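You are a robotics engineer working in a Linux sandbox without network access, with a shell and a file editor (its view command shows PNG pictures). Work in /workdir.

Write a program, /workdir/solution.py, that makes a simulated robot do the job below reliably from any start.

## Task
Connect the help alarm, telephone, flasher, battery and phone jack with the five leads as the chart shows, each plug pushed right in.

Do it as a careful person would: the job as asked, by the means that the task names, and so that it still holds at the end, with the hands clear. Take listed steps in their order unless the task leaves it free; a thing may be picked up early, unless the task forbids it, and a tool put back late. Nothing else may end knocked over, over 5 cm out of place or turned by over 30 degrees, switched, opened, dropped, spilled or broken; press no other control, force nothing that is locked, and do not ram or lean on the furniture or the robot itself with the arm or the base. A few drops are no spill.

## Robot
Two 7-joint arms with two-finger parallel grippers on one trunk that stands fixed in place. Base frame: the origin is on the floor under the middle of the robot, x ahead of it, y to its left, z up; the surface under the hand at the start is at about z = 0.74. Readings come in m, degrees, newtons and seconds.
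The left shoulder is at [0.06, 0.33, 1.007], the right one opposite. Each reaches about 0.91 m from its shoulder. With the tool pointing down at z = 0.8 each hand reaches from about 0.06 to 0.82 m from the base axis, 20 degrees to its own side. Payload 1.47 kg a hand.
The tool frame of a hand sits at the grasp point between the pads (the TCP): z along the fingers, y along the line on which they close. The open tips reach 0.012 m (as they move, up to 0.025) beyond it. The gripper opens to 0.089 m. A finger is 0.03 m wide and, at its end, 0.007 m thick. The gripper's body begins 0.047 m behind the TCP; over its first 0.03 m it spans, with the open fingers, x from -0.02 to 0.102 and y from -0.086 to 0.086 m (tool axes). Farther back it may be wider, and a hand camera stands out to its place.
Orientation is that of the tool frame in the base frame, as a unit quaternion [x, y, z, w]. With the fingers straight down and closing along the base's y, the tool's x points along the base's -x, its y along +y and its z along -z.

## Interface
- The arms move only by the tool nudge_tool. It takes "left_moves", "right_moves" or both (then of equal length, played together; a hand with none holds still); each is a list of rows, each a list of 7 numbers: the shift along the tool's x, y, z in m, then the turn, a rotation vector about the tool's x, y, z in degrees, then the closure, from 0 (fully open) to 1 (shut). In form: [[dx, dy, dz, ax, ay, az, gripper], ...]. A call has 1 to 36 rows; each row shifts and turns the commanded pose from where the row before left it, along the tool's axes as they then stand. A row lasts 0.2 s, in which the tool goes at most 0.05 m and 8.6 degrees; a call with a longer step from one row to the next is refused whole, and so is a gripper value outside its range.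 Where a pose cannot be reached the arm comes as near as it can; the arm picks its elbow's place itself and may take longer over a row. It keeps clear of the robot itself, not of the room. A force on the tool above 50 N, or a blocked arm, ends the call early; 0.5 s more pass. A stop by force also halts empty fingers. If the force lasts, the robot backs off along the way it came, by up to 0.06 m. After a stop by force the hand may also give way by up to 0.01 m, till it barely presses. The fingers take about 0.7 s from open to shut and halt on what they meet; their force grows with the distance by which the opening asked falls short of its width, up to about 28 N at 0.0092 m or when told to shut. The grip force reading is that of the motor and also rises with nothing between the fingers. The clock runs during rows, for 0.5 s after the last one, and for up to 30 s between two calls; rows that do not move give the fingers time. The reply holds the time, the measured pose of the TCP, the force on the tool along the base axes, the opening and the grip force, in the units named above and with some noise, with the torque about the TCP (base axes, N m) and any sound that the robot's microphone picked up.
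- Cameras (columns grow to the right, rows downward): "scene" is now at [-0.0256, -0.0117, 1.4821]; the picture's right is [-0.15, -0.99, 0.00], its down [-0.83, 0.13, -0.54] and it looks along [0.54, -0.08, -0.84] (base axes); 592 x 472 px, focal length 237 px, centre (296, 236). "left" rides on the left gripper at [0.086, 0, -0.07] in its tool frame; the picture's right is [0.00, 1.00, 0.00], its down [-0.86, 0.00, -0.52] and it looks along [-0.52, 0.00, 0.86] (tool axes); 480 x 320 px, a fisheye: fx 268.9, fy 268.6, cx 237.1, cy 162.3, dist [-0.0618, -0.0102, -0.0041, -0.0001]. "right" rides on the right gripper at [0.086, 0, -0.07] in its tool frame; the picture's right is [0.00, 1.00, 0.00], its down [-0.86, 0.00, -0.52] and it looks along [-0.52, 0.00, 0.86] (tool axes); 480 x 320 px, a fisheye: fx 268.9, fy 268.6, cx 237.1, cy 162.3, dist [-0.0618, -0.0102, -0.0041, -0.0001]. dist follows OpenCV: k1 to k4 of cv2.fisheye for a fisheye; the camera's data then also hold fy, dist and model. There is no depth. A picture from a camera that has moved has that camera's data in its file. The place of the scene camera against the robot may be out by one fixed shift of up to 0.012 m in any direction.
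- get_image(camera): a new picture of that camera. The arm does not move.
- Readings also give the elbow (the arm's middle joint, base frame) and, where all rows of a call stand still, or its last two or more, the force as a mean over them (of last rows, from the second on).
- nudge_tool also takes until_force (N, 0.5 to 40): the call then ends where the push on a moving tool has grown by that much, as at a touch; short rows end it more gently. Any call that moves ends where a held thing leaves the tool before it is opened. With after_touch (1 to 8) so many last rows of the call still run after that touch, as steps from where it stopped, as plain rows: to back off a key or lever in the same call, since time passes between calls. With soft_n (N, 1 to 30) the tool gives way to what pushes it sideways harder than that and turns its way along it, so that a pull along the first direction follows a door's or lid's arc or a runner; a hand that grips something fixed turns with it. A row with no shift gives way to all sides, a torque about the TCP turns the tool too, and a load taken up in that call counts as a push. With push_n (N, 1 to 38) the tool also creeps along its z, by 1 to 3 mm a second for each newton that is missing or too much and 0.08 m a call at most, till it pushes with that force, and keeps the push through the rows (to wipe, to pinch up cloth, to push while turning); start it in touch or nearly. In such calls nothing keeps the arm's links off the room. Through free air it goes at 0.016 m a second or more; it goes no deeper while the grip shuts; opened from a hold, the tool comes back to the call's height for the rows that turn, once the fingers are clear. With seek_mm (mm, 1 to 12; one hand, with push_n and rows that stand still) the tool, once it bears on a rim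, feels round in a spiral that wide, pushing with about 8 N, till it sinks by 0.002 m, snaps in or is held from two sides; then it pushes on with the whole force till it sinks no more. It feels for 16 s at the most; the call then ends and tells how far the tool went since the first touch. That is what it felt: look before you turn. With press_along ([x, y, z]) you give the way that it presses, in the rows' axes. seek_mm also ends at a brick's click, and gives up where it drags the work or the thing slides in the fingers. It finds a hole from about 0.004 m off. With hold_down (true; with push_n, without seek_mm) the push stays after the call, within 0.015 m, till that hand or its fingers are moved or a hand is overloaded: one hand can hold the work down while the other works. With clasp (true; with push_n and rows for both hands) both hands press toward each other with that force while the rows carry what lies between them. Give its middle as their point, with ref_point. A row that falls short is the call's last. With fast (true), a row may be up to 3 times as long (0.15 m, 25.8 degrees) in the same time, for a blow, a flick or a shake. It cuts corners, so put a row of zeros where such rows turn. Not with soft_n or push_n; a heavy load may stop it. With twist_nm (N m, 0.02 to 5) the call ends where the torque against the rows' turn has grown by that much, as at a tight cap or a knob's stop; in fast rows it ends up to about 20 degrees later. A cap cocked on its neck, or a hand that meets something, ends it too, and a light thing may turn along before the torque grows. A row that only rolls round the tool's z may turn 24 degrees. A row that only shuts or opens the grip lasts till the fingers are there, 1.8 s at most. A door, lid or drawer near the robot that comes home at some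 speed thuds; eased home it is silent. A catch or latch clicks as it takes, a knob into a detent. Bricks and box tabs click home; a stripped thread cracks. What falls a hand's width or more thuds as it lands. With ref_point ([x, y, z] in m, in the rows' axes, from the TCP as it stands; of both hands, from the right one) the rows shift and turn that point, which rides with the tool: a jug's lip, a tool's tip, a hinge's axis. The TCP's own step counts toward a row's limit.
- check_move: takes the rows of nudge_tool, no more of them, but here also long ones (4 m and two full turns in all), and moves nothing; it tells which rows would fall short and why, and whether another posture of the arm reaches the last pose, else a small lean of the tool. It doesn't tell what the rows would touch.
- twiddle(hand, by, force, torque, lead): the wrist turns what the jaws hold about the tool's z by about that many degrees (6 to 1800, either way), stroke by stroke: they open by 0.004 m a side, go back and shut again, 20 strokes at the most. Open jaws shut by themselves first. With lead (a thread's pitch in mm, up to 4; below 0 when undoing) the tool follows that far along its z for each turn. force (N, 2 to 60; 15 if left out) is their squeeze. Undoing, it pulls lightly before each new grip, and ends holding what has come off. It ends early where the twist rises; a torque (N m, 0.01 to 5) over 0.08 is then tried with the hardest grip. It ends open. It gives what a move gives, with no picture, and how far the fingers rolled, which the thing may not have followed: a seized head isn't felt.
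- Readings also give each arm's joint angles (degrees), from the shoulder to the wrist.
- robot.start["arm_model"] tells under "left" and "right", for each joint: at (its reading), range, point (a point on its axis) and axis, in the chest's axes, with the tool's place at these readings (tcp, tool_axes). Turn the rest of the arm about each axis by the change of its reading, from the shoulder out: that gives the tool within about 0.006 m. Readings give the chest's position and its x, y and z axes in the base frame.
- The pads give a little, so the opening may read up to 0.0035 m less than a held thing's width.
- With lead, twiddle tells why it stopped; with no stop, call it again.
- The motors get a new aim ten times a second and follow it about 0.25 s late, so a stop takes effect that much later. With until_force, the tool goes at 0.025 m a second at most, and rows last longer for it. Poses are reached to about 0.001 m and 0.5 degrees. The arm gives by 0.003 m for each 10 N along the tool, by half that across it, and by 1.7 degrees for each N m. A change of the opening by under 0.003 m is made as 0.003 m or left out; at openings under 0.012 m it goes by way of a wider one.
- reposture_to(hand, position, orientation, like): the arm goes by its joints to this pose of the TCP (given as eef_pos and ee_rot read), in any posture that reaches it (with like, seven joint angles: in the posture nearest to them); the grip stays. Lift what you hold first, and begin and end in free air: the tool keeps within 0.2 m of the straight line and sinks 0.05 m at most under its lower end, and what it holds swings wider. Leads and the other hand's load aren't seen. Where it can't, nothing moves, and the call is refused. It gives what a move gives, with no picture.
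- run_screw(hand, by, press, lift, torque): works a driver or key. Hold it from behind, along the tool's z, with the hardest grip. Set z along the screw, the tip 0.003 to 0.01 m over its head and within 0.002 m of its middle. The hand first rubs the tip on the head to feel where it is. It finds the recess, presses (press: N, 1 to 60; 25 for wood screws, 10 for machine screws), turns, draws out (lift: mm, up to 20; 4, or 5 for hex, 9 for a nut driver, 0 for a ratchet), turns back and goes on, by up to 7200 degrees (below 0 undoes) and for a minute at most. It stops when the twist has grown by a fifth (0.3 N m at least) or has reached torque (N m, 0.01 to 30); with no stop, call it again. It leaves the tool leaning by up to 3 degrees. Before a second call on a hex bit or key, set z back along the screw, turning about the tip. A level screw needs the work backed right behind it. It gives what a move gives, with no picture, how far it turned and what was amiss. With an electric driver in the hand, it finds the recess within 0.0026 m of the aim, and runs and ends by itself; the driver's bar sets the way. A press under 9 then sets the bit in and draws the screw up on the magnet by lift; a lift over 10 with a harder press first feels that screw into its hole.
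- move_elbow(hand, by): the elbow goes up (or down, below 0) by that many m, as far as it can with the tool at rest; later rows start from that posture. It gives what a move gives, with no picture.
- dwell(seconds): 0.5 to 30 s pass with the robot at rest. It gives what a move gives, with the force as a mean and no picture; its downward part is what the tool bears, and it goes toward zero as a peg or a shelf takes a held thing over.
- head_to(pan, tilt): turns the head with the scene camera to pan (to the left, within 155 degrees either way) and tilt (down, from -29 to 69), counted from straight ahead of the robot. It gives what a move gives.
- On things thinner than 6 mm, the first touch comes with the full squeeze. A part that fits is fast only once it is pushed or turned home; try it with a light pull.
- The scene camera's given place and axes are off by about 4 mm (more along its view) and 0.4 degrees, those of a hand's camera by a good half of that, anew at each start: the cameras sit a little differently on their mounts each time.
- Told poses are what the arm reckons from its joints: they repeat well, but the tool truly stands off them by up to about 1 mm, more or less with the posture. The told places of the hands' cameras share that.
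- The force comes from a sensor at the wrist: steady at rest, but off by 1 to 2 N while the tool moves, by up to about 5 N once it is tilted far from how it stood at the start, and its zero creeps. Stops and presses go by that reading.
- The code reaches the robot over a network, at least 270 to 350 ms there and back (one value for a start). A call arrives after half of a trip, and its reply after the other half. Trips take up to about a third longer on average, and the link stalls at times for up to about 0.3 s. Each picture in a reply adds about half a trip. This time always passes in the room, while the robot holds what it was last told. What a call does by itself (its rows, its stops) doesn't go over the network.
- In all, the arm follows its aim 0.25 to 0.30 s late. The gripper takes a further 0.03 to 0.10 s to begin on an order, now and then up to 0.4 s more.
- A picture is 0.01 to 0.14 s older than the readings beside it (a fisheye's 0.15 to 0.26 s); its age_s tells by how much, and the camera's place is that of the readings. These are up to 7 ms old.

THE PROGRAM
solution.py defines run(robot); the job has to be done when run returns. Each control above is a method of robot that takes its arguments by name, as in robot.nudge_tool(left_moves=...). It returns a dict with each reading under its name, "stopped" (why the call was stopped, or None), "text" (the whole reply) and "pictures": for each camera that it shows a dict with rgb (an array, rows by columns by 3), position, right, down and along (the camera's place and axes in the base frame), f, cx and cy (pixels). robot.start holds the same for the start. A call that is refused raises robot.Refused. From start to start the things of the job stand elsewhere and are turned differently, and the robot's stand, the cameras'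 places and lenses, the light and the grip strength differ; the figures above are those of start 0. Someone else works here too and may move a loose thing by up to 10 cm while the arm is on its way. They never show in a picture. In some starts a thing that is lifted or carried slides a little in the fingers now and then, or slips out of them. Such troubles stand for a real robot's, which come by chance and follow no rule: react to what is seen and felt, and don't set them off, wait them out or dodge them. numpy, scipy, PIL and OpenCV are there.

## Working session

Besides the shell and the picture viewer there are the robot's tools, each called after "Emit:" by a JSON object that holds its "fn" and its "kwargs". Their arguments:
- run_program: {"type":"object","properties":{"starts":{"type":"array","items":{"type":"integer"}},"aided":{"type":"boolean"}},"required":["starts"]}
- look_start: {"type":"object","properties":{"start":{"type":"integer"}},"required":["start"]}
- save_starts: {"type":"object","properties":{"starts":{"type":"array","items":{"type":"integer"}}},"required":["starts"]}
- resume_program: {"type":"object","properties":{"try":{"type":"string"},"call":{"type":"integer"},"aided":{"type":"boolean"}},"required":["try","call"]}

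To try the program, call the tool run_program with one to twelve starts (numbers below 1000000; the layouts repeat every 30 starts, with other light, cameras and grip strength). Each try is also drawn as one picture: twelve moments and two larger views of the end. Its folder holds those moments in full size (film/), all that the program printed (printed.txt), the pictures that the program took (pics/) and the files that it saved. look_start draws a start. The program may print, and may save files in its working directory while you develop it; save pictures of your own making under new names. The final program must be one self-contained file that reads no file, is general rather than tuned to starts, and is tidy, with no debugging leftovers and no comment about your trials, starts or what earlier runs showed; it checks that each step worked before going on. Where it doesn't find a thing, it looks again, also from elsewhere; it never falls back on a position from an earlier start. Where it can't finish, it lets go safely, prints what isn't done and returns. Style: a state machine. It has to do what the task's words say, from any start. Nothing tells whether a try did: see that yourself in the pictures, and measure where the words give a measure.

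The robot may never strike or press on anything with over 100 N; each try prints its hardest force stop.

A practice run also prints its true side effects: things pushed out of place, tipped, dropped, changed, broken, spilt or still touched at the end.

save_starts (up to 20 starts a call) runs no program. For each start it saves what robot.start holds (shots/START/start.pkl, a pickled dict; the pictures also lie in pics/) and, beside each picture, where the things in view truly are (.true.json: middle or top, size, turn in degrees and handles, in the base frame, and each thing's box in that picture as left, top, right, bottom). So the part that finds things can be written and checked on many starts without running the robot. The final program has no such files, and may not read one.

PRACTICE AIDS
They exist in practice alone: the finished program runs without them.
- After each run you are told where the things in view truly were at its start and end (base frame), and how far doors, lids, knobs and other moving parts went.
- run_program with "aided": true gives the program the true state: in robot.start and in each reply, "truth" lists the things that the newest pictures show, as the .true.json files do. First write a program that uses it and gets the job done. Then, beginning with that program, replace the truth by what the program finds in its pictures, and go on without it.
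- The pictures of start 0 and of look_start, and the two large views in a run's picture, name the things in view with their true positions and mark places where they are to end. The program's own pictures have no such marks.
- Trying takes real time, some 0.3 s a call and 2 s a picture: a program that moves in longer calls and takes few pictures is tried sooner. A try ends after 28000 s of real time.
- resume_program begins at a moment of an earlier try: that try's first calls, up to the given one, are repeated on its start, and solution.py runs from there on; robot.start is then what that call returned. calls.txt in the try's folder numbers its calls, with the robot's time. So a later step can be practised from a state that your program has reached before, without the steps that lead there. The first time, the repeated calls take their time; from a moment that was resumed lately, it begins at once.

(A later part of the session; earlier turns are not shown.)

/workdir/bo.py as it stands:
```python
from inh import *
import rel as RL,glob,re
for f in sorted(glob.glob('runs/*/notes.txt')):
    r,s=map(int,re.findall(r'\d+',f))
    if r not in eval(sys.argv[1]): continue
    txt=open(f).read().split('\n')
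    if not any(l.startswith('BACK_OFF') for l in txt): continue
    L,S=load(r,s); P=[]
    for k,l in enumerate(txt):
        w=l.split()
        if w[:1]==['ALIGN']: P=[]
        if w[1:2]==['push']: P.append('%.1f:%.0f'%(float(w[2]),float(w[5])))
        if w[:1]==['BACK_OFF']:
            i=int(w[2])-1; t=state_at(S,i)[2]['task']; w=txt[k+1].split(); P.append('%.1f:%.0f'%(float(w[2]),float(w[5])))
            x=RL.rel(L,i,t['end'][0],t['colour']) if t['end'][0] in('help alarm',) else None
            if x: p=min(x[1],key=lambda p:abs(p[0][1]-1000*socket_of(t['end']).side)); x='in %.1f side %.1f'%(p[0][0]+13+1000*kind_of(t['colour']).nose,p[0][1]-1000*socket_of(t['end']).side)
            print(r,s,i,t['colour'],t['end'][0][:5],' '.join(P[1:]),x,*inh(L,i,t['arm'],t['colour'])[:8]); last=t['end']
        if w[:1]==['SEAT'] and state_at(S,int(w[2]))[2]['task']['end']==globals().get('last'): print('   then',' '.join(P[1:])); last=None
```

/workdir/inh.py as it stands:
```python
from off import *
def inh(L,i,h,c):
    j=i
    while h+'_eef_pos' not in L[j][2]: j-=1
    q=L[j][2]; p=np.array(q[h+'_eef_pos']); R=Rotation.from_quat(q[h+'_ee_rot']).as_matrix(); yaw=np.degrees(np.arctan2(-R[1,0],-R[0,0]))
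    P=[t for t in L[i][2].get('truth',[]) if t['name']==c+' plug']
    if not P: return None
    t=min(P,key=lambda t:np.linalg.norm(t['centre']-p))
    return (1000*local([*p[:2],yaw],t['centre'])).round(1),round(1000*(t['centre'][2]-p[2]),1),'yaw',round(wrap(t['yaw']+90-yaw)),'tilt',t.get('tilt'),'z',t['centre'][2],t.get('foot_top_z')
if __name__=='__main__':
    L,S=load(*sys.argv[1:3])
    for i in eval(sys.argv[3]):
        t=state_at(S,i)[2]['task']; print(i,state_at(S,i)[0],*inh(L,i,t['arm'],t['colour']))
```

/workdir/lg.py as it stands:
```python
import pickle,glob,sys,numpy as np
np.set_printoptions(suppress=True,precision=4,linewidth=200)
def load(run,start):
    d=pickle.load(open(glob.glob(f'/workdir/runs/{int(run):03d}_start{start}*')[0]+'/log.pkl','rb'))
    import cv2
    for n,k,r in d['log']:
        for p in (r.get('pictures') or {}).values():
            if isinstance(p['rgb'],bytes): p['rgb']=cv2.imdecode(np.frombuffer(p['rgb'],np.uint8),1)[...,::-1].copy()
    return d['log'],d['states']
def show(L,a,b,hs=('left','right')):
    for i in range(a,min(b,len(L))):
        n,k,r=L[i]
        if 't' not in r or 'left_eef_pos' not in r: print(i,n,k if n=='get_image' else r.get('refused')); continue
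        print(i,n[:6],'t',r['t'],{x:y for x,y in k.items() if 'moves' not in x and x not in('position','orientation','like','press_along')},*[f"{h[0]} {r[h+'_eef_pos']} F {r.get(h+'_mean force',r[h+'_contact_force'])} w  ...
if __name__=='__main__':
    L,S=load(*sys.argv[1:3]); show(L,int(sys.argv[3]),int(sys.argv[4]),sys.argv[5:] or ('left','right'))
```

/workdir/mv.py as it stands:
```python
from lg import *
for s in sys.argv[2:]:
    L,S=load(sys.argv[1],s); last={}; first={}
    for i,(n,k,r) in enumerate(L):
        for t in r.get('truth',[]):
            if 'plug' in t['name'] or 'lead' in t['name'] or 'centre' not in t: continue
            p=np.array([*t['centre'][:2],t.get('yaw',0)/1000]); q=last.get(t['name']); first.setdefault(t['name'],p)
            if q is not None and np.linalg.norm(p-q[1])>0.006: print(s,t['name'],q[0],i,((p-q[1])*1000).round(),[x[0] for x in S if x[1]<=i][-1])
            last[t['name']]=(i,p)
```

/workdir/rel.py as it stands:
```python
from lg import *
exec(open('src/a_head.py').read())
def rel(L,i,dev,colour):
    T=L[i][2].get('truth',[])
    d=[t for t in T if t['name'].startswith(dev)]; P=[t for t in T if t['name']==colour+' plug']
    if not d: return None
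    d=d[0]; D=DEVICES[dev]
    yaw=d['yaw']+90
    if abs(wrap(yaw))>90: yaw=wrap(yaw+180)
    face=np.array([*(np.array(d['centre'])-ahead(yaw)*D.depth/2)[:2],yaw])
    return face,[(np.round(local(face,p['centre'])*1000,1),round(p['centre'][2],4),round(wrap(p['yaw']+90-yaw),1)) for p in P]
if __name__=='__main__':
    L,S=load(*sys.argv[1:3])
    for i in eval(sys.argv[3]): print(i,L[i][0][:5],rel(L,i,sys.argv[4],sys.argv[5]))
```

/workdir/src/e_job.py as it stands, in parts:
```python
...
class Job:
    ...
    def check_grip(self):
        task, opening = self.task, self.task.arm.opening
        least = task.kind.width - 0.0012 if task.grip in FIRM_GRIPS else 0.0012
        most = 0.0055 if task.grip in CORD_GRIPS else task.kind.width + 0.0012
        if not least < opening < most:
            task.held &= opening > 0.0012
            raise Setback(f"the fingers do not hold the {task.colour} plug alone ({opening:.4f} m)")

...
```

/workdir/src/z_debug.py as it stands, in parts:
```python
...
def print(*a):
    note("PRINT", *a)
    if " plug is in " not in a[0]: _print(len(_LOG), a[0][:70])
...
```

View /workdir/v/a.png

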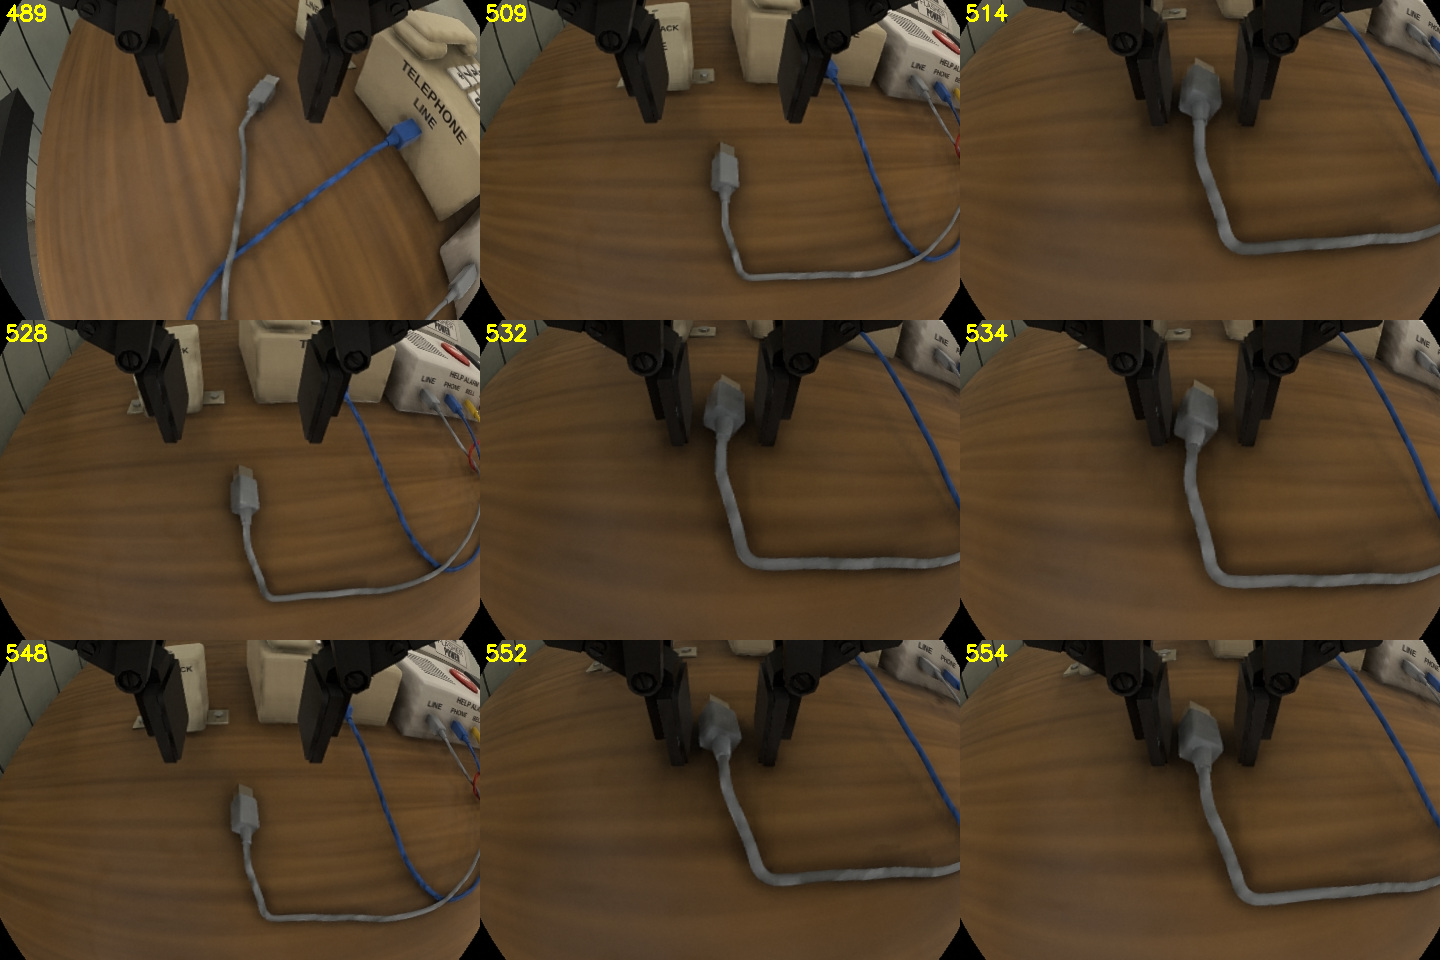

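```bash
cd /workdir && grep -H "alone" runs/0[012]*/notes.txt | sed 's/PRINT//; s/the fingers do not hold the//; s/runs\///; s/notes.txt//' | cut -c1-110 | tail -50; echo; grep -h " grip " runs/01[5-9]*/notes.txt runs/02*/notes.txt | awk '{printf "%.4f\n",$3}' | sort | uniq -c | tr '\n' ' '; python3 - <<'E'
from lg import *
L,S=load(22,53)
for t in L[514][2]['truth']:
    if 'grey' in str(t): print(t)
E
```

```text
014_start34/:  291  PICK:  yellow plug alone (0.0037 m)
014_start88/:  383  REGRIP:  yellow plug alone (0.0000 m)
022_start53/:  516  PICK:  grey plug alone (0.0195 m)
022_start53/:  536  PICK:  grey plug alone (0.0195 m)
022_start53/:  556  PICK:  grey plug alone (0.0192 m)
022_start53/:  577  PICK:  grey plug alone (0.0195 m)
022_start53/:  597  PICK:  grey plug alone (0.0195 m)
022_start53/:  617  PICK:  grey plug alone (0.0195 m)
022_start53/:  638  PICK:  grey plug alone (0.0195 m)
022_start53/:  658  PICK:  grey plug alone (0.0195 m)
022_start53/:  677  PICK:  grey plug alone (0.0195 m)
022_start53/:  697  PICK:  grey plug alone (0.0192 m)

      1 0.0029       2 0.0031       4 0.0032       1 0.0035       4 0.0036       2 0.0037       1 0.0070       1 0.0071       1 0.0072       1 0.0080      44 0.0127      63 0.0128      30 0.0129       8 0.0130       2 0.0131       1 0.0132       5 0.0133      15 0.0147      23 0.0148       5 0.0149       3 0.0150      30 0.0151      28 0.0152       5 0.0153       5 0.0154       2 0.0192       8 0.0195 {'name': 'grey lead', 'centre': [0.393, 0.133, 0.754], 'corners': [[0.413, 0.025, 0.76], [0.497, 0.049, 0.776], [0.421, 0.277, 0.752], [0.371, 0.27, 0.742]], 'top_z': 0.776}
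{'name': 'grey plug', 'centre': [0.443, 0.275, 0.75], 'size': [0.015, 0.013, 0.049], 'yaw': -99.0, 'tilt': 85, 'foot_top_z': [0.739, 0.762]}
{'name': 'grey plug', 'centre': [0.52, 0.047, 0.776], 'size': [0.015, 0.013, 0.049], 'yaw': -93.0, 'tilt': 90, 'foot_top_z': [0.769, 0.783]}
```

```bash
cd /workdir && cat src/b_vision.py | sed -n 1,463p
```

```text
# --------------------------------------------------------------------------- seeing

CAMERA_PLACE = np.array([0.0853, 0.0001, -0.0711])
CAMERA_AXES = np.array([[0, -0.8561, -0.5168], [1, 0, 0], [0, -0.5168, 0.8561]])

# Outline of an open finger in the tool frame (mm): ends of each edge, and a point inside it.
FINGER_EDGES = [
    ((10.9, 44.4, 9.7), (-10.5, 44.4, 9.6), 8), ((-14.0, 44.4, 5.0), (-14.0, 44.4, -20.8), 10),
    ((15, 53.0, -11.4), (15, 53.1, -25.6), 7), ((15, 52.1, 5.9), (15, 52.1, -3.3), 4),
    ((15, 47.0, 9.9), (15, 49.5, 9.7), 3), ((15, 63.2, -43.0), (15, 67.3, -47.2), 4),
    ((15, 56.5, -30.9), (15, 58.5, -31.2), 3),
]
FINGER_MIDDLE = (6, 44.4, -8)
LINK_MIDDLE = (15, 56, -44)


def fisheye(picture, rays):
    """Pixels at which a hand camera sees rays given in its own axes."""
    radius = np.hypot(rays[..., 0], rays[..., 1]) + 1e-9
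    angle = np.minimum(np.arctan2(radius, rays[..., 2]), 1.35)
    square = angle * angle
    k1, k2, k3, k4 = picture["dist"]
    scale = angle * (1 + square * (k1 + square * (k2 + square * (k3 + square * k4)))) / radius
    return np.stack([picture["cx"] + picture["f"] * scale * rays[..., 0],
                     picture["cy"] + picture["fy"] * scale * rays[..., 1]], -1)


def sample(image, pixels):
    """Values of a float image at an array (rows, columns, 2) of pixels; zero outside it."""
    pixels = pixels.astype(np.float32)
    return np.vstack([cv2.remap(image, pixels[i:i + 20000], None, cv2.INTER_LINEAR)
                      for i in range(0, len(pixels), 20000)])


def blur(image, sigma):
    return cv2.GaussianBlur(image.astype(np.float32), (0, 0), sigma)


def camera_mount(picture):
    """Where the camera truly sits in the tool frame, from the outline of the open fingers."""
    def pixels(points):
        return fisheye(picture, (points - CAMERA_PLACE) @ CAMERA_AXES)

    points, normals = [], []
    for start, end, count in FINGER_EDGES:
        for mirror in np.array([[1e-3, 1e-3, 1e-3], [1e-3, -1e-3, 1e-3]]):
            edge = np.linspace(start, end, count) * mirror
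            along = pixels(edge[-1]) - pixels(edge[0])
            normal = along[::-1] * [1, -1] / np.linalg.norm(along)
            inside = pixels(mirror * (LINK_MIDDLE if start[2] < -30 else FINGER_MIDDLE))
            points.append(edge)
            normals += [normal * np.sign((pixels(edge).mean(0) - inside) @ normal)] * count
    points, normals = np.vstack(points), np.array(normals)
    grey = blur(np.sqrt(picture["rgb"].mean(2)), 1.0)
    best = np.zeros(4)      # the camera's shift, and how far blur has swollen the outline
    for step, reach in ((1e-3, 11), (4e-4, 2), (1.5e-4, 2), (5e-5, 2)):
        steps = np.arange(-reach, reach + 1) * step
        tries = best + lattice(steps, steps, steps, steps * 1000 if reach == 2 else [0])
        outline = pixels(points - tries[:, None, :3]) + normals * tries[:, None, 3:]
        contrast = sample(grey, outline + 1.5 * normals) - sample(grey, outline - 1.5 * normals)
        scores = np.tanh(contrast / 4).mean(1)
        best = tries[scores.argmax()]
    return CAMERA_PLACE + best[:3], scores.max()


def finger_reach(opening):
    """How far the finger tips stand beyond the TCP."""
    return np.interp(opening, [0.03, 0.053, 0.072, 0.089], [0.025, 0.022, 0.018, 0.012])


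class View:
    """A hand camera's picture with its true place, turned into maps that patterns are read from."""

    def __init__(self, picture, tcp, mount, opening):
        self.picture = picture
        self.axes = np.array([picture["right"], picture["down"], picture["along"]], float).T
        tool = self.axes @ CAMERA_AXES.T
        self.position = tcp + tool @ mount
        rows, columns = np.indices(picture["rgb"].shape[:2])
        self.seen = (np.hypot(columns - picture["cx"], rows - picture["cy"]) < 243).astype(np.float32)
        tip, half = finger_reach(opening), opening / 2
        for side in (-1, 1):
            pad = lattice([-0.016, 0.016], [half - 0.0005, half + 0.010], [tip - 0.04, tip])
            link = np.vstack([lattice([-0.016, 0.016], [half + 0.001, half + 0.020], [tip - 0.039]),
                              lattice([-0.016, 0.020], [0.008 + half / 2, 0.050 + half / 1.5], [-0.047])])
            for part in (pad, link):
                self.hide(tcp + (part * [1, side, 1]) @ tool.T)
        self.tone = self.against_wood()
        self.maps = {}

    def against_wood(self):
        """Brightness, warmth and greenness of each pixel against those of the wood near it."""
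        red, green, blue = np.log(blur(self.picture["rgb"], 0.7) + 4).transpose(2, 0, 1)
        tone = np.dstack([(red + green + blue) / 3, red - blue, green - (red + blue) / 2])
        wood = np.array([4.3, 0.73, 0.08])
        for reach in ((1.2, 0.28, 0.09), (0.8, 0.15, 0.06), (0.8, 0.15, 0.06)):
            bare = (np.abs(tone - wood) < reach).all(2) & (self.seen > 0)
            if bare.any():
                wood = np.median(tone[bare], 0)
        near = (blur(tone * bare[..., None], 18) + 0.03 * wood) / (blur(bare, 18) + 0.03)[..., None]
        return (tone - near).astype(np.float32)

    def project(self, points):
        return fisheye(self.picture, (points - self.position) @ self.axes)

    def sharpness(self, points):
        """1 for points near the camera and the picture's middle, falling to 0 where small things blur."""
        radius = np.linalg.norm(self.project(points) - (self.picture["cx"], self.picture["cy"]), axis=-1)
        return ramp(radius, 215, 130) * ramp(np.linalg.norm(points - self.position, axis=-1), 0.55, 0.33)

    def hide(self, corners):
        """Leave out what the convex body with these corners covers."""
        ends = np.array([(a, b) for a in corners for b in corners])
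        edges = np.linspace(ends[:, 0], ends[:, 1], 7).reshape(-1, 3)
        if (((edges - self.position) @ self.axes)[:, 2] > 0).any():
            cv2.fillConvexPoly(self.seen, cv2.convexHull(np.round(self.project(edges)).astype(np.int32)), 0)

    def without(self, colours):
        """The same view with the cords of some colours painted over by what lies beside them."""
        cords = blur(np.max([0 * self.seen, *map(self.map, colours)], 0) > 0.4, 1.0) > 0.15
        paint = ~cords * self.seen
        beside = blur(self.tone * paint[..., None], 2.2) / (blur(paint, 2.2) + 1e-3)[..., None]
        painted = copy(self)
        painted.tone, painted.maps = np.where(cords[..., None], beside, self.tone), {"not wood": self.map("not wood")}
        return painted

    def map(self, name):
        """For each pixel, how well (0 to 1) it answers to the name."""
        if name not in self.maps:
            self.maps[name] = self.make_map(name).astype(np.float32)
        return self.maps[name]

    def make_map(self, name):
        if name.startswith("not "):
            return 1 - self.map(name[4:])
        if name in SHADES:
            return np.prod([ramp(self.tone[..., part], *limits) for part, *limits in SHADES[name]], 0)
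        if name == "wood":
            bright, warm, green = self.tone.transpose(2, 0, 1)
            tint = np.maximum(np.hypot(warm, 1.5 * green), -warm - 0.4 * bright)
            return ramp(tint, 0.38, 0.12) * ramp(bright, -1.0, -0.55)
        if name.endswith(" tint"):
            full = np.array(TINTS[name[:-5]]) * (1, 1.5)
            tint = self.tone[..., 1:] * (1, 1.5)
            share = tint @ full / (full @ full)
            return ramp(share, 0.15, 0.85) * ramp(np.linalg.norm(tint - share[..., None] * full, axis=2), 0.6, 0.3)
        if name.endswith(" cord"):
            return cv2.morphologyEx(self.map(name[:-5]), cv2.MORPH_OPEN, np.ones((3, 3)))
        if name == "keys":
            return ramp(blur(self.map("dark print"), 5), 0.08, 0.25) * self.map("not wood")
        grey = blur(self.picture["rgb"].mean(2), 0.7)
        disc = cv2.getStructuringElement(cv2.MORPH_ELLIPSE, (19, 19))
        if name == "dark print":
            ground = cv2.morphologyEx(grey, cv2.MORPH_CLOSE, disc)
            return ramp((ground - grey) / (ground + 10), 0.04, 0.6)
        ground = cv2.morphologyEx(grey, cv2.MORPH_OPEN, disc)
        return ramp((grey - ground) / (ground + 25), 0.06, 0.8)

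    def read(self, name, points):
        """The map's values at rows of points, and how far each point is in sight."""
        pixels = self.project(points)
        seen = sample(self.seen, pixels)
        return sample(self.map(name), pixels) * seen, seen

    def score(self, pattern, poses, needed=0.7):
        """How well a pattern fits at each pose; a part of it that is mostly out of sight counts less."""
        total = 0
        for name, points, weight in pattern:
            values, seen = self.read(name, place(poses, points))
            total = total + weight * values.sum(1) / np.maximum(seen.sum(1), needed * len(points))
        return total

    def refine(self, pattern, pose, levels, needed=0.7):
        """Climb to the best fit near a pose; each level gives a shift, a turn and their multiples."""
        for shift, turn, count in levels:
            steps = np.arange(-count, count + 1)
            poses = around(pose, lattice(steps * shift, steps * shift, np.unique(steps * turn)))
            scores = self.score(pattern, poses, needed)
            pose = poses[scores.argmax()]
        return pose, scores.max()


# --------------------------------------------------------------------------- finding devices

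def on_face(sides, heights):
    return lattice([0], sides, heights)


def oval(side, width, height, square):
    """Points on an outline round a socket's middle."""
    angles = np.radians(np.arange(0, 360, 22.5))
    rim = np.column_stack([np.cos(angles), np.sin(angles)])
    if square:
        rim /= np.abs(rim).max(1, keepdims=True)
    rim = rim * (width / 2, height / 2) + (side, SOCKET_AXIS)
    return np.column_stack([np.zeros(len(rim)), rim])


def socket_pattern(device, sockets, weight):
    """Dark holes in a light face, or light rings on a dark one."""
    def outlines(*margins):
        return np.vstack([oval(s.side, s.kind.hole[0] + 2 * m, s.kind.hole[1] + 2 * m, s.kind.keyed)
                          for s in sockets for m in margins])

    if device.shade == "charcoal":
        return [("light print", outlines(0.0006), 2 * weight),
                ("light print", outlines(-0.002, 0.003), -2 * weight)]
    return [("dark print", outlines(-0.0007), weight), ("dark print", outlines(0.0012), -weight)]


def face_pattern(device, margin, taken=()):
    """A device's front: its colour over the wood, its lettering and its free sockets."""
    ink = "light print" if device.shade == "charcoal" else "dark print"
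    half = device.width / 2 - margin - 0.002
    sides = span(-half, half, device.width / 24)
    words = [(0.0, *device.title)] + [(s.side, s.label, *device.labels) for s in device.sockets.values()]
    letters, borders = [], []
    for side, width, foot, head in words:
        across = span(side - width / 2 + 0.001, side + width / 2 - 0.001, 0.002 + margin / 2)
        upright = span(foot + 0.001, head - 0.001, 0.003)
        letters.append(on_face(across, upright))
        borders += [on_face(across, [foot - 0.003]), on_face(across[::2], [head + 0.003]),
                    on_face([side - width / 2 - 0.003, side + width / 2 + 0.003], np.repeat(upright, 2))]
    pattern = [("wood", on_face(sides, [device.foot - margin]), 0.5),
               ("not wood", on_face(sides, [device.foot + margin]), 0.5),
               (ink, np.vstack(letters), 1.5), (ink, np.vstack(borders), -1.5)]
    free = [socket for label, socket in device.sockets.items() if label not in taken]
    return pattern + (socket_pattern(device, free, 1.0) if free else [])


def block_pattern(device):
    """A face of the right shade and width that stands on the wood, with the device's mark on top."""
    half = device.width / 2
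    sides = np.linspace(-half + 0.006, half - 0.006, 8)
    shade, forward, left, height = device.mark
    return [("wood", on_face(sides, [-0.012]), 0.5),
            (device.shade, on_face(sides, [0.014, 0.026, 0.063]), 1.0),
            ("wood", on_face([-half - 0.011, half + 0.011], [0.0, 0.008]), 0.3),
            (shade, lattice(np.linspace(*forward, 3), np.linspace(*left, 4), [height]), 0.7)]


def box(pose, forward, left, height):
    return place(pose, lattice(forward, left, height))


def device_box(name, pose, margin=0.0):
    device = DEVICES[name]
    half = device.width / 2 + margin + (0.018 if device.friction == FIXED else 0)
    return box(pose, [-margin, device.depth], [-half, half], [0, device.height])


def fit_face(view, name, pose, taken=(), needed=0.7):
    """The exact pose of a face that is known to within a centimetre, and the fit's score."""
    device = DEVICES[name]
    pose, _ = view.refine(face_pattern(device, 0.005, taken), pose, [(0.003, 2.5, 4), (0.0015, 1.2, 2)], needed)
    return view.refine(face_pattern(device, 0.002, taken), pose,
                       [(0.0008, 0.6, 3), (0.0003, 0.3, 2), (0.00012, 0.12, 2)], needed)


def rated_face(view, name, pose, taken=()):
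    """Like fit_face, with a score for the whole device (about 3 or more if it is plainly there)."""
    device = DEVICES[name]
    pose, score = fit_face(view, name, pose, taken)
    no_holes = 0.4 if len(taken) == len(device.sockets) else 0.0
    return pose, 0.7 * score + no_holes + view.score(block_pattern(device), pose[None])[0]


def find_face(view, name, taken=()):
    """Search a whole view for a device's face; gives its pose and its score."""
    device = DEVICES[name]
    cells = lattice(span(0.30, 0.95, 0.006), span(-0.70, 0.70, 0.007), [0])
    scores = view.score([("wood", on_face([-0.01, 0.01], [-0.012]), 0.5),
                         (device.shade, on_face([-0.012, 0.012], [0.014, 0.026]), 0.5)], cells)
    cells = cells[np.argsort(-scores)[:2000]]
    poses = (cells[:, None] + lattice([0], [0], span(-56, 56, 7))).reshape(-1, 3)
    scores = view.score(block_pattern(device), poses)
    finds = []
    for _ in range(3):
        guess = poses[scores.argmax()]
        scores[np.linalg.norm(poses[:, :2] - guess[:2], axis=1) < 0.015] = -1
        finds.append(rated_face(view, name, guess, taken))
    return max(finds, key=lambda find: find[1])


def row_of(faces):
    """The middle of the row of devices, whose ends are fixed to the table."""
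    left, right = faces["phone jack"], faces["flasher"]
    return np.array([*(left + right)[:2] / 2, np.degrees(np.arctan2(right[0] - left[0], left[1] - right[1]))])


def sight_socket(view, name, label, face, taken):
    """A face's pose from close by, set sideways by the one hole; the score is that of the hole."""
    device = DEVICES[name]
    pattern = face_pattern(device, 0.002, taken) + socket_pattern(device, [device.sockets[label]], 1.0)
    face, _ = view.refine(pattern, face, [(0.001, 0, 7), (0.0003, 0, 2), (0.00012, 0, 2)], 0.35)
    moves = lattice(span(-0.002, 0.002, 0.0002), span(-0.002, 0.002, 0.0001), [0])
    scores = view.score(socket_pattern(device, [device.sockets[label]], 1.0), around(face, moves), 0.5)
    best = moves[scores >= scores.max() - 0.1 * abs(scores.max())].mean(0)
    note("hole", best * 1000)
    return np.array([*spot(face, 0, best[1])[:2], face[2]]), scores.max()


# --------------------------------------------------------------------------- finding plugs

def on_plug(forward, left):
    return lattice(forward, left, [PLUG_AXIS])


def plug_pattern(colour):
    """A thick stretch of the lead's colour with the thin boot and cord on one end only."""
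    other = "not " + colour
    cord = lattice(span(-0.044, -0.026, 0.003), [0], [0.004])
    beyond = span(0.020, 0.030, 0.005) + (0.011 if colour == "grey" else 0)
    return [(colour, on_plug(span(-0.011, 0.011, 0.0037), [-0.004, 0, 0.004]), 0.30),
            (colour, on_plug([-0.021, -0.017], [0]), 0.08),
            ("not wood", cord, 0.14),
            (other, on_plug(span(-0.010, 0.010, 0.005), [-0.013, 0.013]), 0.18),
            (other, on_plug([-0.030, -0.025, -0.020], [-0.0075, 0.0075]), 0.12),
            (other, on_plug(beyond, [-0.003, 0, 0.003]), 0.10),
            ("wood", on_plug([-0.03, 0, 0.03], [-0.022, 0.022]), 0.08)]


def outline_pattern(colour, view, pose):
    """Points just inside and just outside the outline that a plug's body shows in this view."""
    kind = kind_of(colour)
    slope = np.abs(local(pose, view.position)) / (view.position[2] - TABLE - PLUG_AXIS)
    end = BODY / 2 + PLUG_AXIS * slope[0] * (1 if kind.keyed else 0.6)
    half = kind.width / 2 + PLUG_AXIS * slope[1] if kind.keyed else PLUG_AXIS * np.hypot(1, slope[1])

    def ring(margin):
        points = [on_plug(span(-0.011, 0.011, 0.002), [-half - margin, half + margin]),
                  on_plug([-end - margin] * 3, [-0.0055, 0.0055]),
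                  on_plug(span(-0.024, -0.018, 0.002), [-0.003 - margin, 0.003 + margin])]
        if colour != "grey":
            points.append(on_plug([end + margin], span(-0.005, 0.005, 0.002)))
        return np.vstack(points)

    return [(f"{colour} tint", ring(-0.001), 0.5), (f"not {colour} tint", ring(0.001), 0.5)]


def colour_share(view, colour, pose):
    """How much of a plug's body at this pose shows its colour."""
    return view.score([(colour, on_plug(span(-0.010, 0.010, 0.002), [-0.0035, 0, 0.0035]), 1.0)], pose[None], 0.8)[0]


def plug_score(view, colour, pose):
    """From 0 to 1: how surely a plug of this colour lies at the pose."""
    def share(name, forward, left):
        return view.score([(name, on_plug(forward, left), 1.0)], pose[None], 0.8)[0]

    flanks = share(f"{colour} tint", span(-0.010, 0.010, 0.002), [-0.0045, 0.0045])
    thick = min(colour_share(view, colour, pose) + 0.1, flanks)
    corded = share("not wood", span(-0.034, -0.024, 0.002), [0])
    beside = [on_plug(span(-0.04, 0.01, 0.01), side * span(0.018, 0.04, 0.007)) for side in (-1, 1)]
    wood, seen = view.read("wood", np.array([place(pose, points) for points in beside]))
    on_table = (wood + 0.4 * (1 - seen)).mean(1).min()
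    gates = ramp(thick, 0.4, 0.75) * ramp(corded, 0.1, 0.5) * ramp(on_table, 0.1, 0.4)
    return gates * view.score(plug_pattern(colour), pose[None], 0.9)[0]


def likely(yaw):
    """A plug that seems to point back at the robot has more often a cord lying across its nose."""
    return 1 - 0.2 * ramp(np.abs(wrap(yaw)), 100, 140)


def fit_outline(view, colour, pose):
    """The exact pose of a plug that is known to within a few millimetres."""
    levels = [(0.0012, 3, 3), (0.0005, 1.2, 2), (0.0002, 0.5, 2)]
    return view.refine(outline_pattern(colour, view, pose), pose, levels)[0]


def find_plugs(view, colour):
    """Poses of the plugs of a colour that lie in a view, each with its score, the best first."""
    xs, ys = span(0.15, 0.90, 0.003), span(-0.70, 0.70, 0.003)
    cells = lattice(xs, ys, [TABLE + PLUG_AXIS]).reshape(len(xs), len(ys), 3)
    thick = blur(view.read(colour, cells)[0], 1.3) * ramp(blur(view.read("wood", cells)[0], 6), 0.1, 0.4)
    thick *= view.sharpness(cells) > 0
    found, own_cord = [], [(f"{colour} tint", lattice(span(-0.040, -0.028, 0.003), [0], [0.004]), 0.12)]
    for _ in range(7):
        row, column = np.unravel_index(thick.argmax(), thick.shape)
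        if thick[row, column] < 0.4:
            break
        cv2.circle(thick, (int(column), int(row)), 5, 0, -1)
        steps = span(-0.012, 0.012, 0.003)
        poses = lattice(xs[row] + steps, ys[column] + steps, np.arange(-180, 180, 12))
        scores = view.score(plug_pattern(colour) + own_cord, poses, 0.9) * likely(poses[:, 2])
        pose = fit_outline(view, colour, poses[scores.argmax()])
        trust = likely(pose[2]) * (0.8 + 0.2 * view.sharpness(spot(pose)))
        found.append((pose, trust * plug_score(view, colour, pose)))
    return apart(found)


def apart(found):
    """The best of each group of finds (pose, score, ...) that are the same plug."""
    kept = []
    for find in sorted(found, key=lambda find: -find[1]):
        if all((np.abs(local(other[0], find[0])) > (0.03, 0.009)).any() for other in kept):
            kept.append(find)
    return kept


def spot_plugs(view, colour, hanging):
    """Like find_plugs, but also finds those over which the cords of other leads hang."""
    covered = find_plugs(view.without(hanging), colour) if hanging else []
    return apart(find_plugs(view, colour)
                 + [(pose, 0.92 * score) for pose, score in covered if colour_share(view, colour, pose) > 0.3])


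def sight_plug(view, colour, plug):
    """The pose of a plug that lies between the open fingers, and how plain its outline is (0 to 1)."""
    kind, pattern = kind_of(colour), []
    for name, way in ((f"{colour} tint", -1), (f"not {colour} tint", 1)):
        out = way * span(0.0005, 0.002, 0.00075)
        flanks = on_plug(span(-0.010, 0.010, 0.005), np.outer([-1, 1], kind.width / 2 + out).ravel())
        heel = lattice(-BODY / 2 - 3 * out, [-0.0058, 0.0058], [0 if kind.keyed else 0.003])
        across = [-0.0066, 0.0066] if colour == "grey" else [-0.002, 0, 0.002]
        brow = lattice(BODY / 2 + 2.5 * out, across, [2 * PLUG_AXIS])
        pattern += [(name, flanks, 0.25), (name, heel, 0.125), (name, brow, 0.125)]
    poses = around(plug, lattice(span(-0.030, 0.016, 0.002), span(-0.010, 0.010, 0.001), span(-16, 16, 8)))
    pose, score = view.refine(pattern, poses[view.score(pattern, poses).argmax()], [(0.0006, 3, 2), (0.0003, 1.5, 2)])
    return np.array([*spot(pose, -SEEMS_AHEAD[colour])[:2], pose[2]]), score


def follow_cord(view, colour, plug):
    """Flat poses along the cord behind a plug, 4 mm apart, and how much of its colour each shows."""
    tracks, shown, scores = np.array([[[*spot(plug, -BOOT)[:2], plug[2]]]]), np.ones((1, 1)), np.zeros(1)
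    turns = np.array([-10, -5, 0, 5, 10])
    for _ in range(24):
        places = place(tracks[:, -1], [0.003 * UP - 0.004 * ahead(turn) for turn in turns])
        tint = view.read("sooty" if colour == "black" else f"{colour} tint", places)[0]
        gains = scores[:, None] + tint + 0.3 * view.read("not wood", places)[0] - 0.002 * turns ** 2
        kept, turn = np.unravel_index(np.argsort(-gains, axis=None)[:300], gains.shape)
        steps = np.column_stack([places[kept, turn, :2], tracks[kept, -1, 2] + turns[turn]])
        tracks, scores = np.hstack([tracks[kept], steps[:, None]]), gains[kept, turn]
        shown = np.column_stack([shown[kept], tint[kept, turn]])
    return tracks[0], shown[0]


def bareness(views, poses):
    """For each pose, the share of plain wood where a plug and the fingers would be, in the best view."""
    zone = lattice(span(-0.050, 0.034, 0.003), span(-0.030, 0.030, 0.003), [0.002, 0.028])
    return np.max([view.read("wood", place(poses, zone))[0].mean(1)
                   * ramp(view.sharpness(place(poses, (0, 0, 0))[:, 0]), 0.1, 0.4) for view in views], 0)


def clutter(view, colour, plug, grip):
    """How many square millimetres of other things lie under the fingers of a grip or hang in their way."""
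    front, outer = BODY / 2 - SET_BACK + grip.along, grip.opening / 2 + 0.008
    zone = lattice(span(front - 0.031, front + 0.002, 0.001), span(-outer, outer, 0.001), [0.003])
    own = np.interp(zone[:, 0], [-0.026, -0.017, -0.015, 0.021, 0.023], [0.0055, 0.007, 0.0105, 0.0105, 0])
    under = place(plug[None], zone[np.abs(zone[:, 1]) >= own])
    over = place(plug, zone) + lattice([0], [0], [0.005, 0.017, 0.029])[:, None]
    return (view.read("not wood", under)[0] > 0.6).sum() \
        + sum((view.read(f"{other} cord", over)[0] > 0.6).sum() for other in CHART if other != colour) / 5


def filled(views, face, socket):
    """From 0 to 1: how plainly a plug's boot and cord stick out of a socket; 1 if no view shows the place."""
    sides = socket.side + span(-0.008, 0.008, 0.001)
    points = place(face[None], lattice(span(-0.044, -0.034, 0.002), sides, [SOCKET_AXIS]))
    reads = [view.read("not wood", points) for view in views if view.sharpness(points).min() > 0.3]
    return max((values.reshape(6, -1).max(1).mean() for values, seen in reads if seen.min() > 0.9), default=1.0)
```

```bash
cd /workdir && cat mkres.py src/z_debug.py build.sh; ls runs | tail -12; sed -n 510,520p runs/022_start53/calls.txt | cut -c1-150
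```

```text
"""mkres.py run start call code : solution.py that takes up the logged job at a call"""
import sys,pickle,subprocess,numpy as np
from lg import load
run,s,i,code=int(sys.argv[1]),int(sys.argv[2]),int(sys.argv[3]),sys.argv[4]
L,S=load(run,s); sn=[x for x in S if x[1]<=i+1][-1][2]
subprocess.run(['./build.sh',sys.argv[5] if len(sys.argv)>5 else '0'])
def plain(x):
    if isinstance(x,np.ndarray): return 'np.array(%r)'%x.tolist()
    if isinstance(x,dict): return '{'+','.join('%r:%s'%(k,plain(v)) for k,v in x.items())+'}'
    return repr(x)
src=open('solution.py').read()
src=src.replace('job = Job(_Robot(robot)); job.run()','job = _resume(robot); job.run()').replace('        state = State.SURVEY\n        while','        state = self.first\n        while')
src+=f'''
def _resume(robot):
    r=_Robot(robot); r.start=dict(r.start,arm_model={plain(L[0][2]['arm_model'])}); r.start["chest position"]={L[0][2]['chest position']}
    J=Job(r); sn={plain(sn)}
    J.faces=sn['faces']; J.home=set(sn['home']); J.pushed=set(J.home); J.row=J.rig.left.chain.row=J.rig.right.chain.row=sn['row']
    for a in J.rig.arms: a.mount=sn['mounts'][a.name]; a.aim_fingers(a.opening if a.opening>0.017 else 0)
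    t=sn['task']; _STATES.append(('resume',0,sn)); J.first=State.SURVEY
    if t: J.task=task=Task(t['colour'],t['end'],t['plug'],J.seat_at(t['end']),t['rest'],t['hold'],Grip(*t['grip']),getattr(J.rig,t['arm']),None,0,t['landing'] and Grip(*t['landing']))
    {code}
    return J
'''
open('solution.py','w').write(src)


# ---- DEBUG
import pickle as _pk, time as _tm, traceback as _tb
np.set_printoptions(suppress=True, precision=4, linewidth=220)
_LOG, _NOTES = [], open("notes.txt", "w")
def _fmt(x):
    if isinstance(x, (float, np.floating)): return "%.2f" % x if abs(x) > 0.1 else "%.4f" % x
    if isinstance(x, (list, tuple)): return "[" + " ".join(map(_fmt, x)) + "]"
    return str(x)
def note(*a):
    _NOTES.write("  %d " % len(_LOG) + " ".join(map(_fmt, a)) + "\n"); _NOTES.flush()
_print = print
def print(*a):
    note("PRINT", *a)
    if " plug is in " not in a[0]: _print(len(_LOG), a[0][:70])
def _pack(r):
    enc = lambda im: cv2.imencode(".jpg", im[..., ::-1], [cv2.IMWRITE_JPEG_QUALITY, 94, cv2.IMWRITE_JPEG_SAMPLING_FACTOR, cv2.IMWRITE_JPEG_SAMPLING_FACTOR_444])[1].tobytes()
    return {**r, "pictures": {c: {**p, "rgb": enc(p["rgb"])} for c, p in (r.get("pictures") or {}).items()}}
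class _Robot:
    def __init__(s, r): s.r, s.start, s.Refused = r, r.start, r.Refused; _LOG.append(("start", {}, _pack(r.start)))
    def __getattr__(s, n):
        def f(**k):
            try: r = getattr(s.r, n)(**k)
            except s.Refused as e:
                _LOG.append((n, k, {"refused": str(e)})); note("! refused", n, str(e)[:150]); raise
            _LOG.append((n, k, _pack(r)))
            if r.get("stopped") or r.get("heard"): note("!", n, r.get("stopped"), r.get("heard"))
            return r
        return f
_STATES = []
def _wrap(name):
    g = getattr(Job, name)
    def f(self):
        t = self.task
        snap = dict(faces={k: v.copy() for k, v in self.faces.items()}, home=set(self.home), row=self.row.copy(),
                    mounts={a.name: a.mount for a in self.rig.arms},
                    task=t and dict(colour=t.colour, end=t.end, plug=t.plug.copy(), hold=t.hold.copy(), landing=t.landing and tuple(t.landing), rest=t.rest, arm=t.arm.name, grip=tuple(t.grip), misses=t.misses))
        if name == "push" and _STATES[-1][0] == "push": return g(self)
        _STATES.append((name, len(_LOG), snap))
        _NOTES.write("%s call %d t %.0f real %.0f %s\n" % (name.upper(), len(_LOG), self.rig.readings["t"], _tm.time() - _T0,
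                     "" if name != "hover" else " ".join(map(_fmt, (t.colour, t.end, t.arm.name, t.plug, t.rest, tuple(t.grip), t.cost, np.degrees(t.joints).round())))))
        if LIMIT and len(self.home) >= LIMIT and name == "survey": return None
        return g(self)
    setattr(Job, name, f)
for _s in State: _wrap(_s.name.lower())
_T0 = _tm.time()
def run(robot):
    job = None
    try:
        job = Job(_Robot(robot)); job.run()
    except Exception:
        _print(_tb.format_exc()[-900:]); note(_tb.format_exc())
    finally:
        _pk.dump(dict(log=_LOG, states=_STATES), open("log.pkl", "wb"))
        _print("home", len(job.home), "calls", len(_LOG), "real %.0f" % (_tm.time() - _T0))
#!/bin/bash
# build.sh [LIMIT] : debug build ; build.sh final
cd /workdir
if [ "$1" = final ]; then cat src/[a-e]_*.py | grep -v '^ *note(' > solution.py
else cat src/[a-e]_*.py src/z_debug.py > solution.py; echo "LIMIT = ${1:-0}" >> solution.py; fi
python3 -m py_compile solution.py && wc -l solution.py
021_start67
021_start70
021_start72
022_start100
022_start48
022_start50
022_start52
022_start53
022_start54
022_start55
022_start59
022_start97
510 1248.0 s nudge_tool
511 1249.6 s nudge_tool
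512 1253.0 s nudge_tool
513 1253.4 s get_image
514 1255.4 s nudge_tool
515 1257.1 s nudge_tool
516 1266.4 s nudge_tool
517 1273.0 s reposture_to
518 1275.0 s nudge_tool
519 1275.3 s get_image
520 1275.8 s get_image
```

```bash
cd /workdir && grep -H "! \|HOLD:" runs/022_*/notes.txt | grep -v "snap" | sed 's/runs\/022_//; s/notes.txt//' | cut -c1-170; python3 mv.py 22 48 50 52 53 54 55 59 100 97 | cut -c1-200; python3 bo.py '(22,)' | cut -c1-220
```

```text
start100/:  70 ! nudge_tool stopped in row 2 (right hand): the force on the tool changed by as much as was asked; the commanded pose now lies on the row's line, as far al
start100/:  70 ! clinging
start100/:  262 ! nudge_tool stopped in row 9 (right hand): the force on the tool changed by as much as was asked; the commanded pose now lies on the row's line, as far a
start100/:  277 ! nudge_tool stopped in row 8 (right hand): the force on the tool changed by as much as was asked; the commanded pose now lies on the row's line, as far a
start48/:  433 ! nudge_tool stopped in row 6 (right hand): the force on the tool changed by as much as was asked; the commanded pose now lies on the row's line, as far al
start50/:  371 ! refused reposture_to it found no way there; nothing moved
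start50/:  460 ! nudge_tool stopped in row 4 (left hand): the force on the tool changed by as much as was asked; the commanded pose now lies on the row's line, as far alo
start50/:  483 ! nudge_tool stopped in row 2 (left hand): the arm was blocked (forearm on something outside); the commanded pose is now the measured one None
start50/:  483 ! clinging
start50/:  486 ! nudge_tool stopped in row 2 (left hand): the arm was blocked (forearm on something outside); the commanded pose is now the measured one None
start50/:  486 ! clinging
start50/:  489 ! nudge_tool stopped in row 3 (left hand): the arm was blocked (forearm on something outside); the commanded pose is now the measured one None
start50/:  489 ! clinging
start52/:  389 ! refused reposture_to it found no way there; nothing moved
start53/:  43 ! refused reposture_to it found no way there; nothing moved
start53/:  216 ! nudge_tool stopped in row 8 (left hand): the force on the tool changed by as much as was asked; the commanded pose now lies on the row's line, as far alo
start59/:  55 ! nudge_tool stopped in row 8 (right hand): the force on the tool changed by as much as was asked; the commanded pose now lies on the row's line, as far alo
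start59/:  288 ! refused reposture_to it found no way there; nothing moved
start97/:  122 ! nudge_tool stopped in row 13 (left hand): the force on the tool changed by as much as was asked; the commanded pose now lies on the row's line, as far al
start97/:  361 ! refused reposture_to it found no way there; nothing moved
22 48 42 grey help  -0.2:0 -0.2:0 -0.2:0 -0.2:0 -0.2:0 -0.2:0 -0.2:0 -0.2:0 -0.2:0 -0.2:0 -0.2:0 -0.2:0 -0.2:0 -0.2:0 in -0.3 side 0.1 [10.3  0.8] -20.9 yaw 0 tilt 90 z 0.777
22 48 55 grey help  -2.8:0 -2.8:0 -2.8:0 -2.8:0 -2.8:0 -2.8:0 -2.8:0 in -3.2 side -0.3 [10.2  0. ] -21.8 yaw 0 tilt 90 z 0.778
22 48 70 grey help  -1.5:0 -1.6:0 -1.6:0 -1.6:0 -1.6:0 -1.5:0 -1.6:0 -1.6:0 -1.6:0 in -3.2 side -0.3 [ 9.3 -0.2] -21.6 yaw 0 tilt 90 z 0.775
22 48 81 grey help  -5.5:0 -5.5:0 -5.5:0 -5.5:0 -5.5:0 in -6.5 side 1.3 [9.6 0.1] -20.9 yaw 0 tilt 90 z 0.777
22 48 98 grey help  -1.0:0 -0.9:0 -0.9:0 -0.9:0 -0.9:0 -0.9:0 -0.9:0 -0.9:0 -0.9:0 -0.9:0 -0.9:0 in -2.0 side -2.1 [ 9.5 -0.2] -21.3 yaw 0 tilt 90 z 0.777
22 48 300 grey help  -1.0:0 -1.0:0 -1.0:0 -1.0:0 -1.0:0 -1.0:0 -1.0:0 -1.0:0 -1.0:0 -1.0:0 in -3.2 side -0.3 [9.1 0.5] -21.4 yaw 0 tilt 89 z 0.777
22 48 313 grey help  -2.5:0 -2.5:0 -2.5:0 -2.5:0 -2.5:0 -2.5:0 -2.5:0 in -5.3 side 0.4 [8.1 0.7] -20.9 yaw 0 tilt 89 z 0.778
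22 48 329 grey help  -1.2:-0 -1.2:0 -1.2:-0 -1.2:-0 -1.2:-0 -1.2:-0 -1.2:-0 -1.2:-0 -1.2:-0 -1.2:-0 in -3.2 side -0.3 [8.5 1. ] -20.9 yaw 0 tilt 89 z 0.776
22 48 342 grey help  -2.8:0 -2.8:0 -2.8:0 -2.8:0 -2.8:0 -2.8:0 -2.8:0 in -5.5 side 1.4 [8.4 0.5] -20.5 yaw 0 tilt 89 z 0.778
22 48 364 grey help  0.6:-0 0.5:-0 0.5:-0 0.5:0 0.5:-0 0.5:-0 0.5:-0 0.5:-0 0.5:0 0.5:-0 0.5:-0 0.5:-0 0.5:-0 0.5:-0 0.5:-0 0.5:-0 in -1.0 side -2.0 [9.1 0.5] -20.9 yaw 0 tilt 89 z 0.777
   then 2.3:0 3.4:2 6.6:4 8.3:8 9.2:11 11.9:13
22 59 103 black batte -8.7:0 -8.7:0 -8.7:0 None [9.2 0.7] -21.4 yaw 0 tilt 90 z 0.776
22 59 116 black batte -2.6:-0 -2.6:-0 -2.6:-0 -2.6:-0 -2.6:-0 -2.6:-0 -2.6:-0 None [ 7.9 -1.5] -20.8 yaw -1 tilt 90 z 0.778
22 59 127 black batte -4.4:0 -4.4:0 -4.3:0 -4.4:0 -4.4:0 None [ 8.  -0.4] -21.1 yaw 0 tilt 90 z 0.775
22 59 145 black batte -0.3:0 -0.5:0 -0.6:0 -0.5:-0 -0.5:-0 -0.5:0 -0.5:0 -0.5:0 -0.5:-0 -0.5:-0 -0.5:0 -0.5:0 None [ 8.2 -1.5] -21.0 yaw 0 tilt 90 z 0.776
22 59 155 black batte -7.1:0 -7.1:0 -7.1:0 -7.1:0 None [ 7.6 -0.9] -20.6 yaw 0 tilt 90 z 0.777
   then 0.6:4 1.9:6 2.1:8 3.0:11 5.2:12
```

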